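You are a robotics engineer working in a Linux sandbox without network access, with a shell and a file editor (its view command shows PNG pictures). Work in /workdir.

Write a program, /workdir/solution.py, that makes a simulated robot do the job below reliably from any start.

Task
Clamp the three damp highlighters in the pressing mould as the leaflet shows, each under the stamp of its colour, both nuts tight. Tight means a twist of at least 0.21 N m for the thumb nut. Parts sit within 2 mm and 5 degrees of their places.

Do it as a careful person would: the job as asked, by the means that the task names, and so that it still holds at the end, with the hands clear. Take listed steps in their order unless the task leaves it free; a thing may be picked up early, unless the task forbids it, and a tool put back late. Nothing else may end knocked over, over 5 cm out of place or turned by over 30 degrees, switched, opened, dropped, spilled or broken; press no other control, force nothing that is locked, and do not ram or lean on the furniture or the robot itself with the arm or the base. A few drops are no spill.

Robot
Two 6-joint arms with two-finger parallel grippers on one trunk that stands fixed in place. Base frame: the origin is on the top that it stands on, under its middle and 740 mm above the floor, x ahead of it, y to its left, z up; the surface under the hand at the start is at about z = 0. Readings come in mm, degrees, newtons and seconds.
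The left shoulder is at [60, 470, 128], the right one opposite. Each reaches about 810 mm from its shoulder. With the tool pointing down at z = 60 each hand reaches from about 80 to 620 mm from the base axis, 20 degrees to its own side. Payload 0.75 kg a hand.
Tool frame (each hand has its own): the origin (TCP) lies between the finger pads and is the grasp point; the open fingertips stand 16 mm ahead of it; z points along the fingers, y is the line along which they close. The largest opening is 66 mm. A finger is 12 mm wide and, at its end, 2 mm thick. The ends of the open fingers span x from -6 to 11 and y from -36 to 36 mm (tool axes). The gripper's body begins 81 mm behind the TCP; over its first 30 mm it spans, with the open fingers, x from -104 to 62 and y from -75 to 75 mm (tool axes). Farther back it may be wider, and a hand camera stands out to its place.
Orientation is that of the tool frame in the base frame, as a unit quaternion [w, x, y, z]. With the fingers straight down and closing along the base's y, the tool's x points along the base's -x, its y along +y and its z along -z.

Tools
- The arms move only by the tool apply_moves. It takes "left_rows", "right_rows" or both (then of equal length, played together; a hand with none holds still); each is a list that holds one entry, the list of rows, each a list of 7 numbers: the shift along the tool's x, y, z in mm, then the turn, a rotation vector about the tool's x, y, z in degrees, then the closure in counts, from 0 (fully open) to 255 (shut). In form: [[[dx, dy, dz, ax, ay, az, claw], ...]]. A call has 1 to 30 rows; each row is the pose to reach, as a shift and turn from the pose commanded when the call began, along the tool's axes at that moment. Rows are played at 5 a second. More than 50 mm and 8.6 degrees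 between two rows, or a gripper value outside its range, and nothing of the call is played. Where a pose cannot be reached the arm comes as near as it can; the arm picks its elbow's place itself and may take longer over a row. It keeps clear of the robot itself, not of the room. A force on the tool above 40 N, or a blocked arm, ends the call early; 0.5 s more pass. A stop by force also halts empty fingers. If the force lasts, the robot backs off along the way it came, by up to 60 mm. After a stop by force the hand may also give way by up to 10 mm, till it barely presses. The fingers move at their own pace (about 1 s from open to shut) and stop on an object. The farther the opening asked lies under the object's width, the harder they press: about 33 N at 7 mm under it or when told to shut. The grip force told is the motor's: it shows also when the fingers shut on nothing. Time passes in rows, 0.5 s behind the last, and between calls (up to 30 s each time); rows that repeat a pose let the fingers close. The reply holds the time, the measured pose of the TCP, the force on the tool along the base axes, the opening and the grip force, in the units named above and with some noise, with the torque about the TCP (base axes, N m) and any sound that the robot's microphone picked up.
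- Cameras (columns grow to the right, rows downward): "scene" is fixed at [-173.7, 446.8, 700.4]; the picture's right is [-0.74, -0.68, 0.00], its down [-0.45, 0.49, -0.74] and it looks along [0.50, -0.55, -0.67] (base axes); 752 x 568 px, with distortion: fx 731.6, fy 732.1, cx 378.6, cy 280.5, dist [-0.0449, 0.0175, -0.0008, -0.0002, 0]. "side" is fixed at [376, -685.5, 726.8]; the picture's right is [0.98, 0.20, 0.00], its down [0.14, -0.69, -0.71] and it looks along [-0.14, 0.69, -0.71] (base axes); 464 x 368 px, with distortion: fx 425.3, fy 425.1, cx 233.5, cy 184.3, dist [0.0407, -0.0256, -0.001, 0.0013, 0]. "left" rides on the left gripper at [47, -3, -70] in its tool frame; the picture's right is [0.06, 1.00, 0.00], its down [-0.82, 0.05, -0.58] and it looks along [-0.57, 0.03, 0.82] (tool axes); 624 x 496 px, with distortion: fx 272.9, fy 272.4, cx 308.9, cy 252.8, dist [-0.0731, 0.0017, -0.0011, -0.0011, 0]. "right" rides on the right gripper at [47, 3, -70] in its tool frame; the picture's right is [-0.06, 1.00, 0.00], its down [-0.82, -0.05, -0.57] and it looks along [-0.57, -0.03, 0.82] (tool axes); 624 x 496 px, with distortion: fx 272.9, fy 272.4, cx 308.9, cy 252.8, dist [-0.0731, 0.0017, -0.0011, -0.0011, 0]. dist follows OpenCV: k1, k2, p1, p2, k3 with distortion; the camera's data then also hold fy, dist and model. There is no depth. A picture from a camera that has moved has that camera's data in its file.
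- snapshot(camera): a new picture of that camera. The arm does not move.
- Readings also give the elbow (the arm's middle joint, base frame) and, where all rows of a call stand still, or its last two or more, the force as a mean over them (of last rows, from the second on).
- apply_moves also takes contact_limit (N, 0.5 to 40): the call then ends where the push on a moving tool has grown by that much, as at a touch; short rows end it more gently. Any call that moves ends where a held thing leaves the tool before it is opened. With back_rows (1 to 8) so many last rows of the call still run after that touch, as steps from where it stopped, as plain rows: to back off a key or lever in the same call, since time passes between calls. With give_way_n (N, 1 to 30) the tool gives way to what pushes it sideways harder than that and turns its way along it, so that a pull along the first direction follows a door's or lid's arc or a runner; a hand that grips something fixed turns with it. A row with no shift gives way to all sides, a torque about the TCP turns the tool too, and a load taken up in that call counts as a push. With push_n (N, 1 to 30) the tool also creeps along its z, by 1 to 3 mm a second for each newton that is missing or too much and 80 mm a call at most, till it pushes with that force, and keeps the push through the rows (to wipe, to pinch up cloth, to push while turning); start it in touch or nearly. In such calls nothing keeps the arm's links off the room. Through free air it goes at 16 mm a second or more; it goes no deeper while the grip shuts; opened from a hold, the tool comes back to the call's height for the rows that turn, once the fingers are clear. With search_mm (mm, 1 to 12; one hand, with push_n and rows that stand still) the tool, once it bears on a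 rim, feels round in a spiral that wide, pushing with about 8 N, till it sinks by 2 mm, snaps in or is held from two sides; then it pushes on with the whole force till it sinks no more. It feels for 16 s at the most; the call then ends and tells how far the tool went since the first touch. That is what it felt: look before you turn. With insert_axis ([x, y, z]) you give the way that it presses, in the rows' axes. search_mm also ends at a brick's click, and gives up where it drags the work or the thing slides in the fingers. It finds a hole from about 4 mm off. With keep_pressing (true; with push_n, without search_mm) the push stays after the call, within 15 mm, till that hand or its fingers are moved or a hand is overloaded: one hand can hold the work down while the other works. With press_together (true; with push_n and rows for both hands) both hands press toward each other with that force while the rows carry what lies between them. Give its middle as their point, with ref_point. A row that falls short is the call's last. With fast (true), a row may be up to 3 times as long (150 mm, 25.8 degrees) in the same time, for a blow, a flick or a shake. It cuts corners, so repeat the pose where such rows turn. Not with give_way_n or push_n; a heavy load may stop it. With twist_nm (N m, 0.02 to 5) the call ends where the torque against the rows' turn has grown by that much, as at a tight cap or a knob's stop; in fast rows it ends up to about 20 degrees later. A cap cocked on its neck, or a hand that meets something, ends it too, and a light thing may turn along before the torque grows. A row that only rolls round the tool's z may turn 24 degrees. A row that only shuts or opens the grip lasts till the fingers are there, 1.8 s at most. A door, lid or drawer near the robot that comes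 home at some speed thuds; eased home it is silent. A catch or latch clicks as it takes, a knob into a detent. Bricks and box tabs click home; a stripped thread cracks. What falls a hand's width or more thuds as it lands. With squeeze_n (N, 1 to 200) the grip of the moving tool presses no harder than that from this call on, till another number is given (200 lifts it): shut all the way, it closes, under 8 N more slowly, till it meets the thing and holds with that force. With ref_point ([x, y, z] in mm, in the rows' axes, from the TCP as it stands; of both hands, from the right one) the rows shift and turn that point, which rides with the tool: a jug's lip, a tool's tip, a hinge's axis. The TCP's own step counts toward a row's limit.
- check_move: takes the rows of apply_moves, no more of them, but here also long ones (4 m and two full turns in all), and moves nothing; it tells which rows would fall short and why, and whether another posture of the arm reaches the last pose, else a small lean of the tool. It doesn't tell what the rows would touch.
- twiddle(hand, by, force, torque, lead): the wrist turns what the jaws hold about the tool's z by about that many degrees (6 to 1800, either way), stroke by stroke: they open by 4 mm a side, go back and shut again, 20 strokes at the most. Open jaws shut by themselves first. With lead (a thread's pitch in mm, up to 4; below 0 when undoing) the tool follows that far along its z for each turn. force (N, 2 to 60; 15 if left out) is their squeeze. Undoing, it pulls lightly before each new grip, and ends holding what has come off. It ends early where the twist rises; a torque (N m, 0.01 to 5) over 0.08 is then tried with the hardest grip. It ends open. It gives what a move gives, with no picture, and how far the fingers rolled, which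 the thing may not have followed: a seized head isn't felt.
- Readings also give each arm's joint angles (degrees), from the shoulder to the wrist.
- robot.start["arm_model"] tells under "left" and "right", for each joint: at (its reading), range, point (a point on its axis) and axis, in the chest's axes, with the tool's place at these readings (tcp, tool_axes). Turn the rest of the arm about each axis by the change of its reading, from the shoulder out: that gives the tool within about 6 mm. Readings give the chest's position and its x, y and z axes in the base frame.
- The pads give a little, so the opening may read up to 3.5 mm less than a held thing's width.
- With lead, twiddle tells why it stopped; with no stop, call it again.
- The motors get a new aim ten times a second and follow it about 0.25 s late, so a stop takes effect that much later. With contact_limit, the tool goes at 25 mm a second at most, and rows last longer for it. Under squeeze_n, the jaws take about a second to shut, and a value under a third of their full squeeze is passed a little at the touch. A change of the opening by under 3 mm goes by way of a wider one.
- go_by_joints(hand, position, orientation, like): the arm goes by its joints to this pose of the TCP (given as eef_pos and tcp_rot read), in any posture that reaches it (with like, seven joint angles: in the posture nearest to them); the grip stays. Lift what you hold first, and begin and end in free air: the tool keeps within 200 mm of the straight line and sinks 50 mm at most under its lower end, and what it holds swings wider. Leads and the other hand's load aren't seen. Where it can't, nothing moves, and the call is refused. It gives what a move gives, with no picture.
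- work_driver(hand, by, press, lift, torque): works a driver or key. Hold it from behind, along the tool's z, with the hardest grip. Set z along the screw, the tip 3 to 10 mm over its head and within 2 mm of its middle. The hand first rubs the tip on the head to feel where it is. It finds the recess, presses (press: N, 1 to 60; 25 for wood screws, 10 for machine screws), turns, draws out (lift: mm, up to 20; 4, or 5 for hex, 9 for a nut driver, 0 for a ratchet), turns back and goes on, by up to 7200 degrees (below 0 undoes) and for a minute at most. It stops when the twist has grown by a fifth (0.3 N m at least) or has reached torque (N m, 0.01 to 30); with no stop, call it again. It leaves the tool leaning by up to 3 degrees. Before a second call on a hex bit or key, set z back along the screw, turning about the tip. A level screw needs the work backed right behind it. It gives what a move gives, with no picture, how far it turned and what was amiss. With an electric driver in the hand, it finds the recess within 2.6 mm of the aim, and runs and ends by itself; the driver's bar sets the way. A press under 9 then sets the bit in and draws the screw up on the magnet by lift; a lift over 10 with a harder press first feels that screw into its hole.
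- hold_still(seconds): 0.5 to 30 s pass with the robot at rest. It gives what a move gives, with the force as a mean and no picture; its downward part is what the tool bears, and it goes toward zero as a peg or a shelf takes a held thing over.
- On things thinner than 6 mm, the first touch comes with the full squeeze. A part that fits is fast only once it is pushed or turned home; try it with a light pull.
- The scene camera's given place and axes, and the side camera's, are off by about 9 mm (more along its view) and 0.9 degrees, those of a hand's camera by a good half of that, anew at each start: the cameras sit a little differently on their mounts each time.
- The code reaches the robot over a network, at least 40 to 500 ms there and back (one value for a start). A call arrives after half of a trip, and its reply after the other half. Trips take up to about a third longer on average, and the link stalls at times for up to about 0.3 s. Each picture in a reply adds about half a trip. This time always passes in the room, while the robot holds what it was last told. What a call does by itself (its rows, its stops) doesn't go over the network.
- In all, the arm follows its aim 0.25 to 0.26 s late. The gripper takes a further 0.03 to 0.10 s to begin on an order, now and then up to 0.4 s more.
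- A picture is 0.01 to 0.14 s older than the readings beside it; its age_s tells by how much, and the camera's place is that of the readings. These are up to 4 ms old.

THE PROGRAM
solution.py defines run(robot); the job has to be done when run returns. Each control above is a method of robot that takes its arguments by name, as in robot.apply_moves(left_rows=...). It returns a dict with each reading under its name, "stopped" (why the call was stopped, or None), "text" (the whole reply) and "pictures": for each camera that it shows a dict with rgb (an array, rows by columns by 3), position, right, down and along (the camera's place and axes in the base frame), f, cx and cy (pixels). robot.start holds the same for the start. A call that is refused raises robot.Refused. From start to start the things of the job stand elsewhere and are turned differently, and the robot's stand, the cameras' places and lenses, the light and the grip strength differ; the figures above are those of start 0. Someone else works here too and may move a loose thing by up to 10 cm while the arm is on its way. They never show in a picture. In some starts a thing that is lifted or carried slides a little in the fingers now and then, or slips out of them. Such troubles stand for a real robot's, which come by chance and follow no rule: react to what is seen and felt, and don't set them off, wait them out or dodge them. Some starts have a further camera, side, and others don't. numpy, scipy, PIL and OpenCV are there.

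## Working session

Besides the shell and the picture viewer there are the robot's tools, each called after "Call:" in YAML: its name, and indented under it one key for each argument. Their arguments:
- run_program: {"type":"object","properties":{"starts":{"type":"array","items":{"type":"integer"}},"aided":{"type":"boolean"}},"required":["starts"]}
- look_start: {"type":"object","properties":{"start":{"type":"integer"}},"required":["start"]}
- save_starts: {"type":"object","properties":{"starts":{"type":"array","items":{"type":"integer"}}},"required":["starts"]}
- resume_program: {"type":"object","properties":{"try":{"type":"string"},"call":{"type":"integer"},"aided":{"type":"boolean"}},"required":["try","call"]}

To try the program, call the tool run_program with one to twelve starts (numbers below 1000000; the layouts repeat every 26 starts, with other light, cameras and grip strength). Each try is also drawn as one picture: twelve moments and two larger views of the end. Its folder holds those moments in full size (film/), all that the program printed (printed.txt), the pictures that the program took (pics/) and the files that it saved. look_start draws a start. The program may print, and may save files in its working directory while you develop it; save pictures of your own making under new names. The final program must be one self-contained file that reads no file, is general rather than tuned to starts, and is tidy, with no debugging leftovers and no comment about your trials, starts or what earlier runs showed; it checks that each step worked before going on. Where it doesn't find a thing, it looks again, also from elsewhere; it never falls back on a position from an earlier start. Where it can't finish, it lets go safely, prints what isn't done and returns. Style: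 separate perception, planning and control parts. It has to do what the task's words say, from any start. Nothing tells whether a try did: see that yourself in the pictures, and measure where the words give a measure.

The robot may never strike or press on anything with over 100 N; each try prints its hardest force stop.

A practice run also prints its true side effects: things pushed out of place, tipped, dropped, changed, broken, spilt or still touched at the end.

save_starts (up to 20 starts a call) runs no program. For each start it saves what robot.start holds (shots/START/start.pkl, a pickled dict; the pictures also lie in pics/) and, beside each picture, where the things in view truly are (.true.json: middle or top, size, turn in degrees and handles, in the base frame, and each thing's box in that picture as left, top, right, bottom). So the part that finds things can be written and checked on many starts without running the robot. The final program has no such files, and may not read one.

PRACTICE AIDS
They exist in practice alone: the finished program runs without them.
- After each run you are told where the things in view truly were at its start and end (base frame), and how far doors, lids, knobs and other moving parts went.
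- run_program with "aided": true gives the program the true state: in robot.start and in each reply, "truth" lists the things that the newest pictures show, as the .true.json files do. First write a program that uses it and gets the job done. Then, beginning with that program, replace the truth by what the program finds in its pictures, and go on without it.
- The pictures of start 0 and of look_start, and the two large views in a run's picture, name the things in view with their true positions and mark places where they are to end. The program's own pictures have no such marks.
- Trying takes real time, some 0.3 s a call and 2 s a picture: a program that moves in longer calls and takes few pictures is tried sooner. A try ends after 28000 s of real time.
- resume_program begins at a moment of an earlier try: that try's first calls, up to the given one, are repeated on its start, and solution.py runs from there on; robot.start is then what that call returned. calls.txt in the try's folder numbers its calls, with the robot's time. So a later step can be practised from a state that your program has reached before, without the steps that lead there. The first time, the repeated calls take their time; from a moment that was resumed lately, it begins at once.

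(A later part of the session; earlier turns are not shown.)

View /workdir/runs/041_start329/film.png

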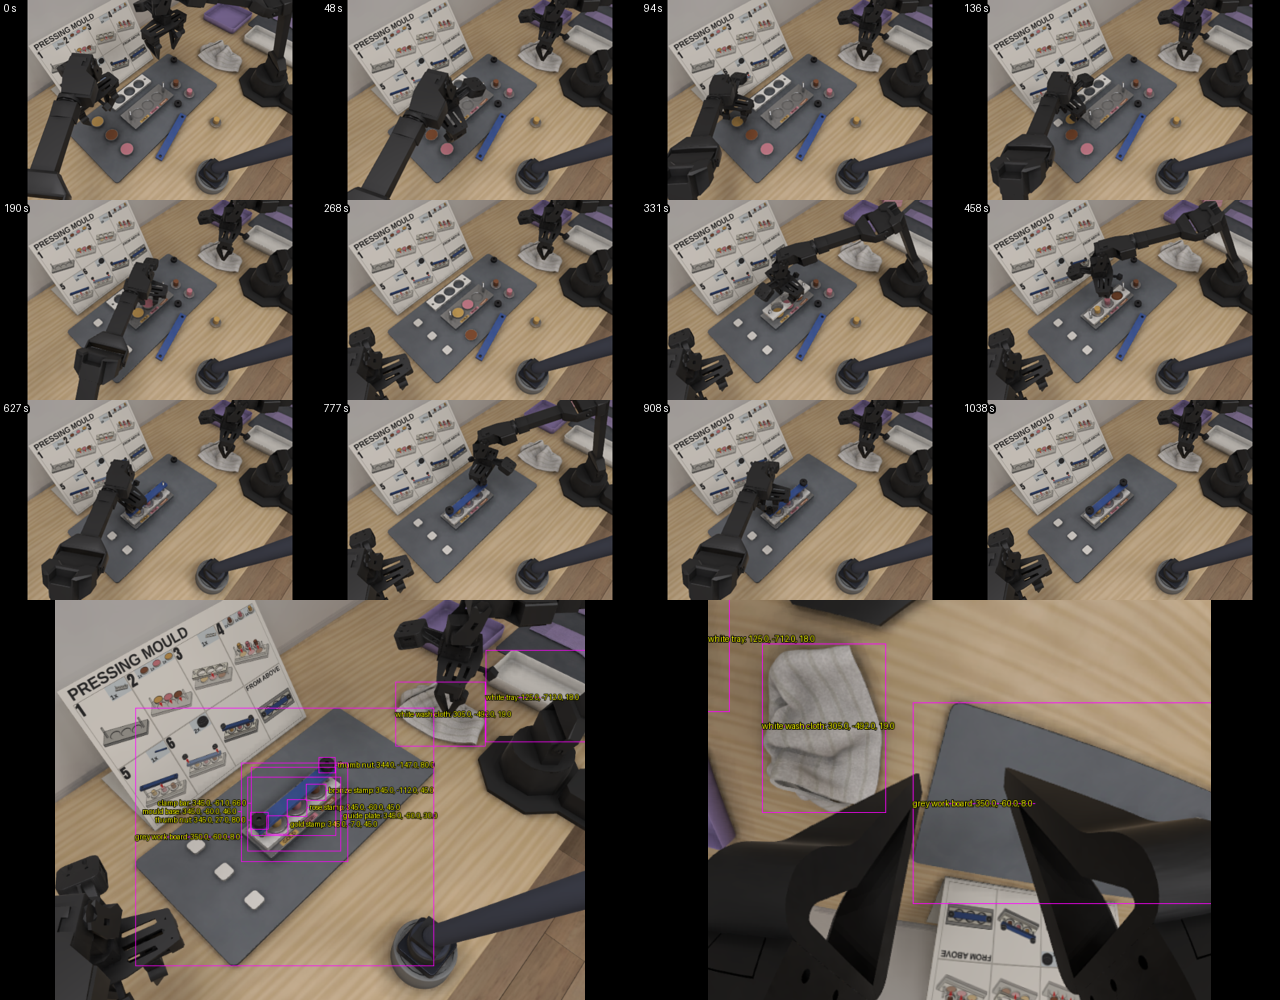

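View /workdir/runs/041_start333/film.png

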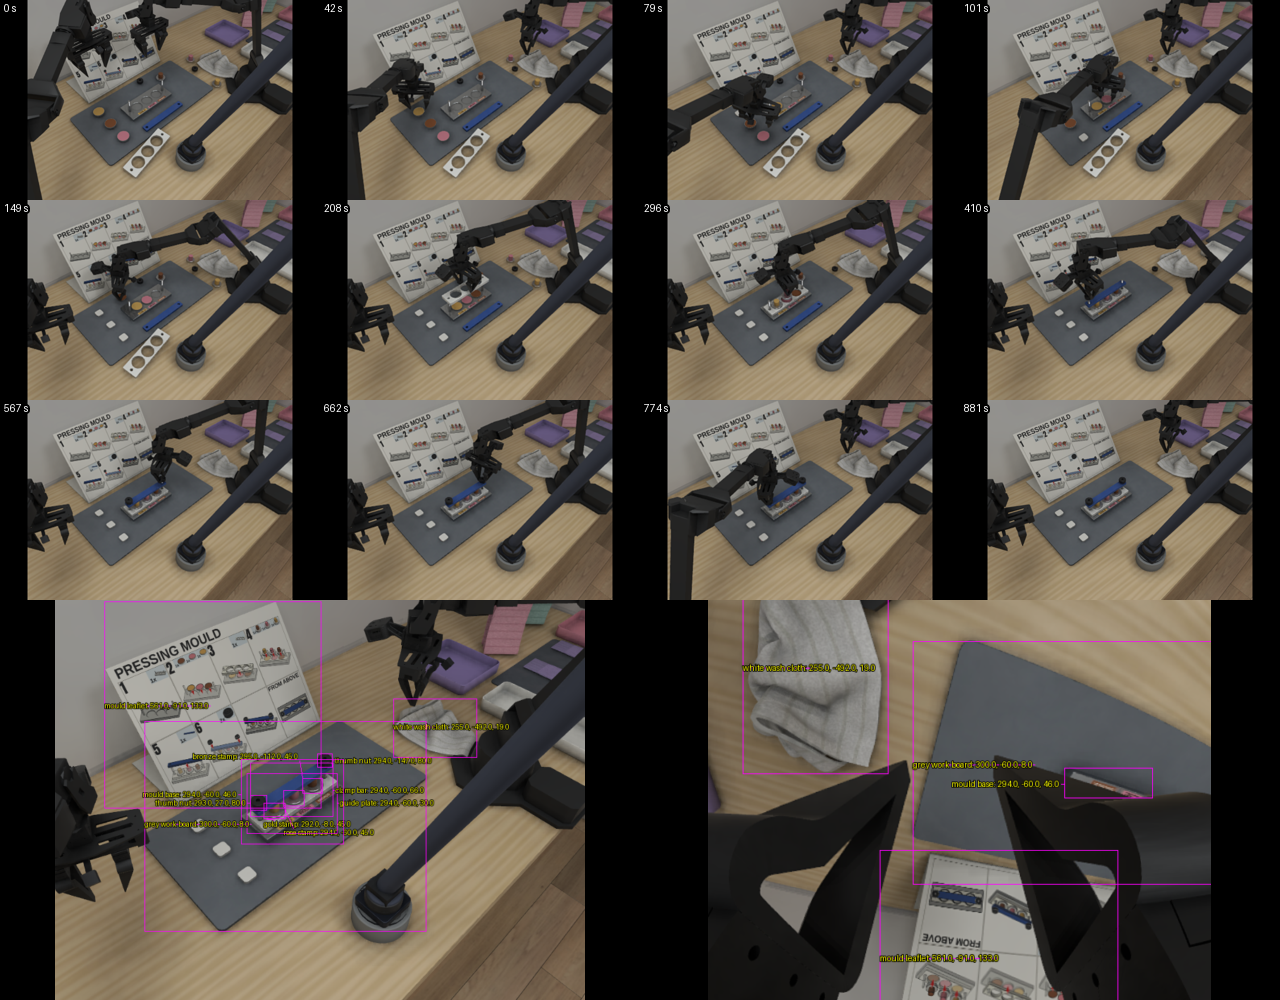

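```bash
cd /workdir; sed -n 2018,2056p solution.py; sed -n 2250,2302p solution.py; python3 -c "import solution; print(callable(solution.run))"
```

```text
            before = gap
        raise Setback("the " + nut.name + " does not go down its thread")

    def stroke(self, nut, torque):
        """Turns in short steps toward a torque, till it is reached or the pads may be slipping.

        Returns how far the wrist rolled, and the highest torque that lasted for two steps."""
        angle, rolled, strained, twists, peak = 2.0, 0.0, 0.0, [0.0], 0.0
        narrowest = min(self.opening(), NUT_FLATS) - 0.6
        for _ in range(40):
            rolled += self.turn_nut(nut, angle)
            twists.append(self.twist())
            peak = max(peak, np.mean(twists[-2:]))
            strained += angle * (max(twists) > 0.2)
            if (peak >= torque or strained > 45 or self.opening() < narrowest
                    or self.wrist_roll() > ROLL_LIMIT - 3):
                break
            angle = min(2 * angle, np.clip((TIGHT - twists[-1]) / 0.012, 3, 20))
        return rolled, peak

    def screw(self, nut, torque):
        """Turns a nut till it resists with this torque; returns how far the wrist rolled."""
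        total, near_misses = 0.0, 0
        for _ in range(8):
            self.regrip(nut, FULL_SQUEEZE)
            rolled, peak = self.stroke(nut, torque)
            total, near_misses = total + rolled, near_misses + (peak >= TIGHT_ENOUGH)
            if peak >= torque or near_misses == 3:
                return total
            self.gauge_nut(nut)
        raise Setback("the " + nut.name + " does not get tight")

    def meet_bar(self, nut, back):
        """Screws a nut down till it bears on the bar, and back by an angle."""
        self.screw(nut, SNUG)
        self.regrip(nut, FULL_SQUEEZE, back / 2)
        self.turn_nut(nut, -back)


                print(setback)
            finally:
                self.active.leave_nut()
        raise Failure("the " + nut.name + " could not be tightened")

    def tighten(self):
        """Tightens the nuts by turns, till one that was tight has stayed so.

        The bar rocks on an outer stamp, so the nut that meets it first goes down too far by a
        sixth of the other's gap; it is turned back by that much, and the bar ends level."""
        first, second = self.scene.nuts
        gap = max(self.scene.in_mould(first)[2, 3] - BAR_TOP, 0)
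        self.visit(second, NutHand.meet_bar, min(30 + 360 * gap / 6 / PITCH, 240))
        self.visit(first, NutHand.screw, SNUG)
        for count, nut in enumerate([second, first] * 4):
            if self.visit(nut, NutHand.screw, TIGHT) < 35 and count > 1:
                break
        else:
            raise Failure("the nuts keep coming loose")
        for nut in self.scene.nuts:
            if abs(self.scene.in_mould(nut)[2, 3] - BAR_TOP) > 3:
                raise Failure("the " + nut.name + " is fast, but not down on the bar")
        self.tight = True

    def work(self):
        self.survey()
        for step in self.steps:
            self.install(step)
        self.tighten()

    def finish(self):
        """Leaves the hands empty and clear, and tells what is not done."""
        actions = [lambda name=name: self.park(name) for name in HANDS]
        if self.active.held or self.active.tool()[2, 3] < CLEAR_HEIGHT:
            actions.insert(0, lambda: self.free_hand(self.current))
        for action in actions:
            try:
                action()
            except Setback as setback:
                print(setback)
        left = ["the " + part.name + " is not in its place"
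                for part in self.scene.parts if not part.seated]
        left += [] if self.tight else ["the nuts are not tight"]
        print("Not done: " + "; ".join(left) if left else "Done: the mould is clamped.")


def run(robot):
    job = Job(robot)
    try:
        job.work()
    except Exception as trouble:   # whatever ends the work, the hands let go safely
        print("Stopped:", trouble)
    job.finish()
True
```

View /workdir/runs/041_start328/film.png

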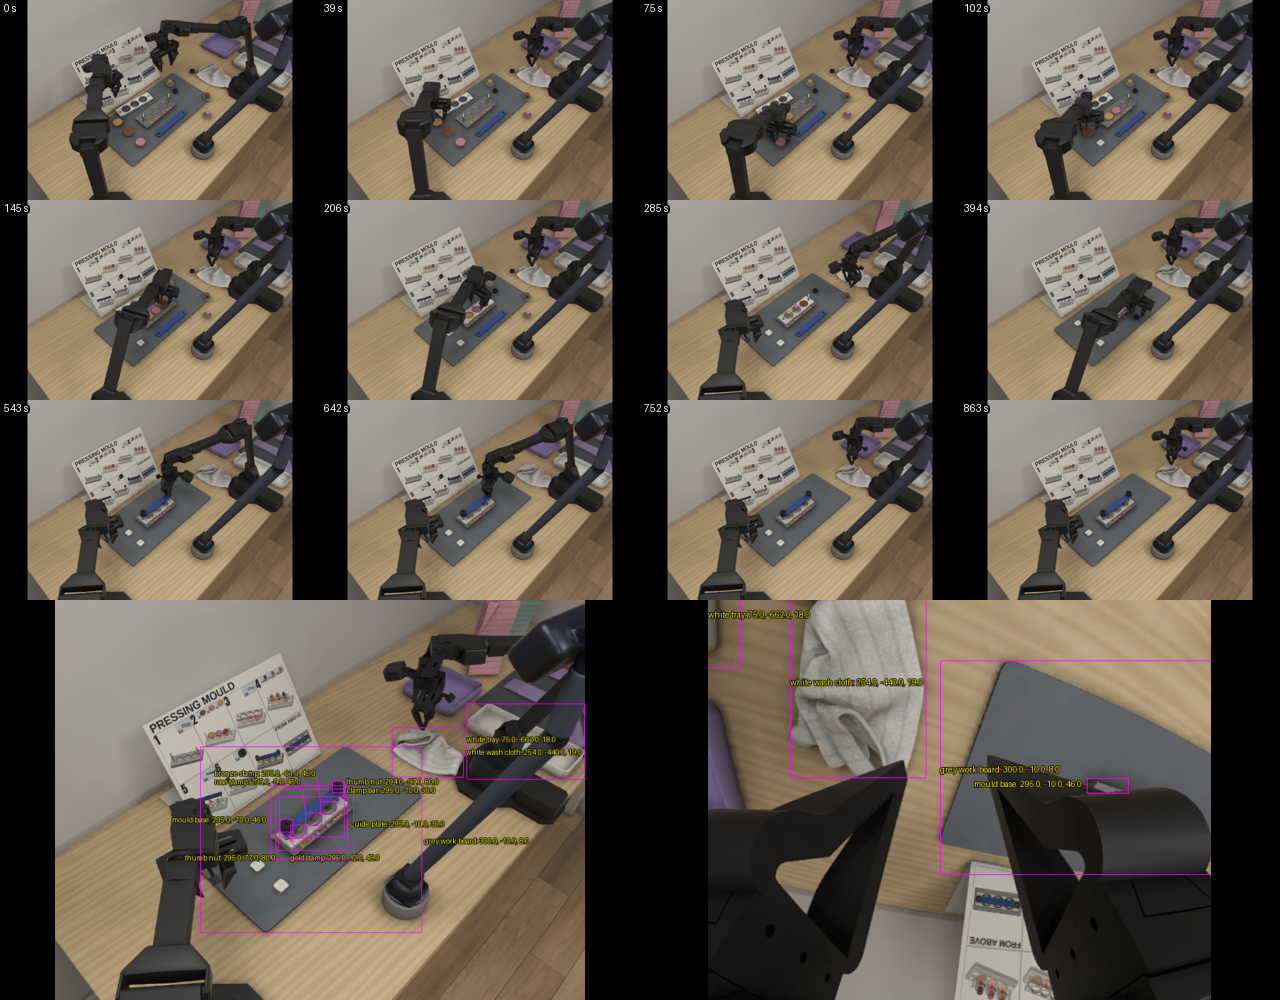

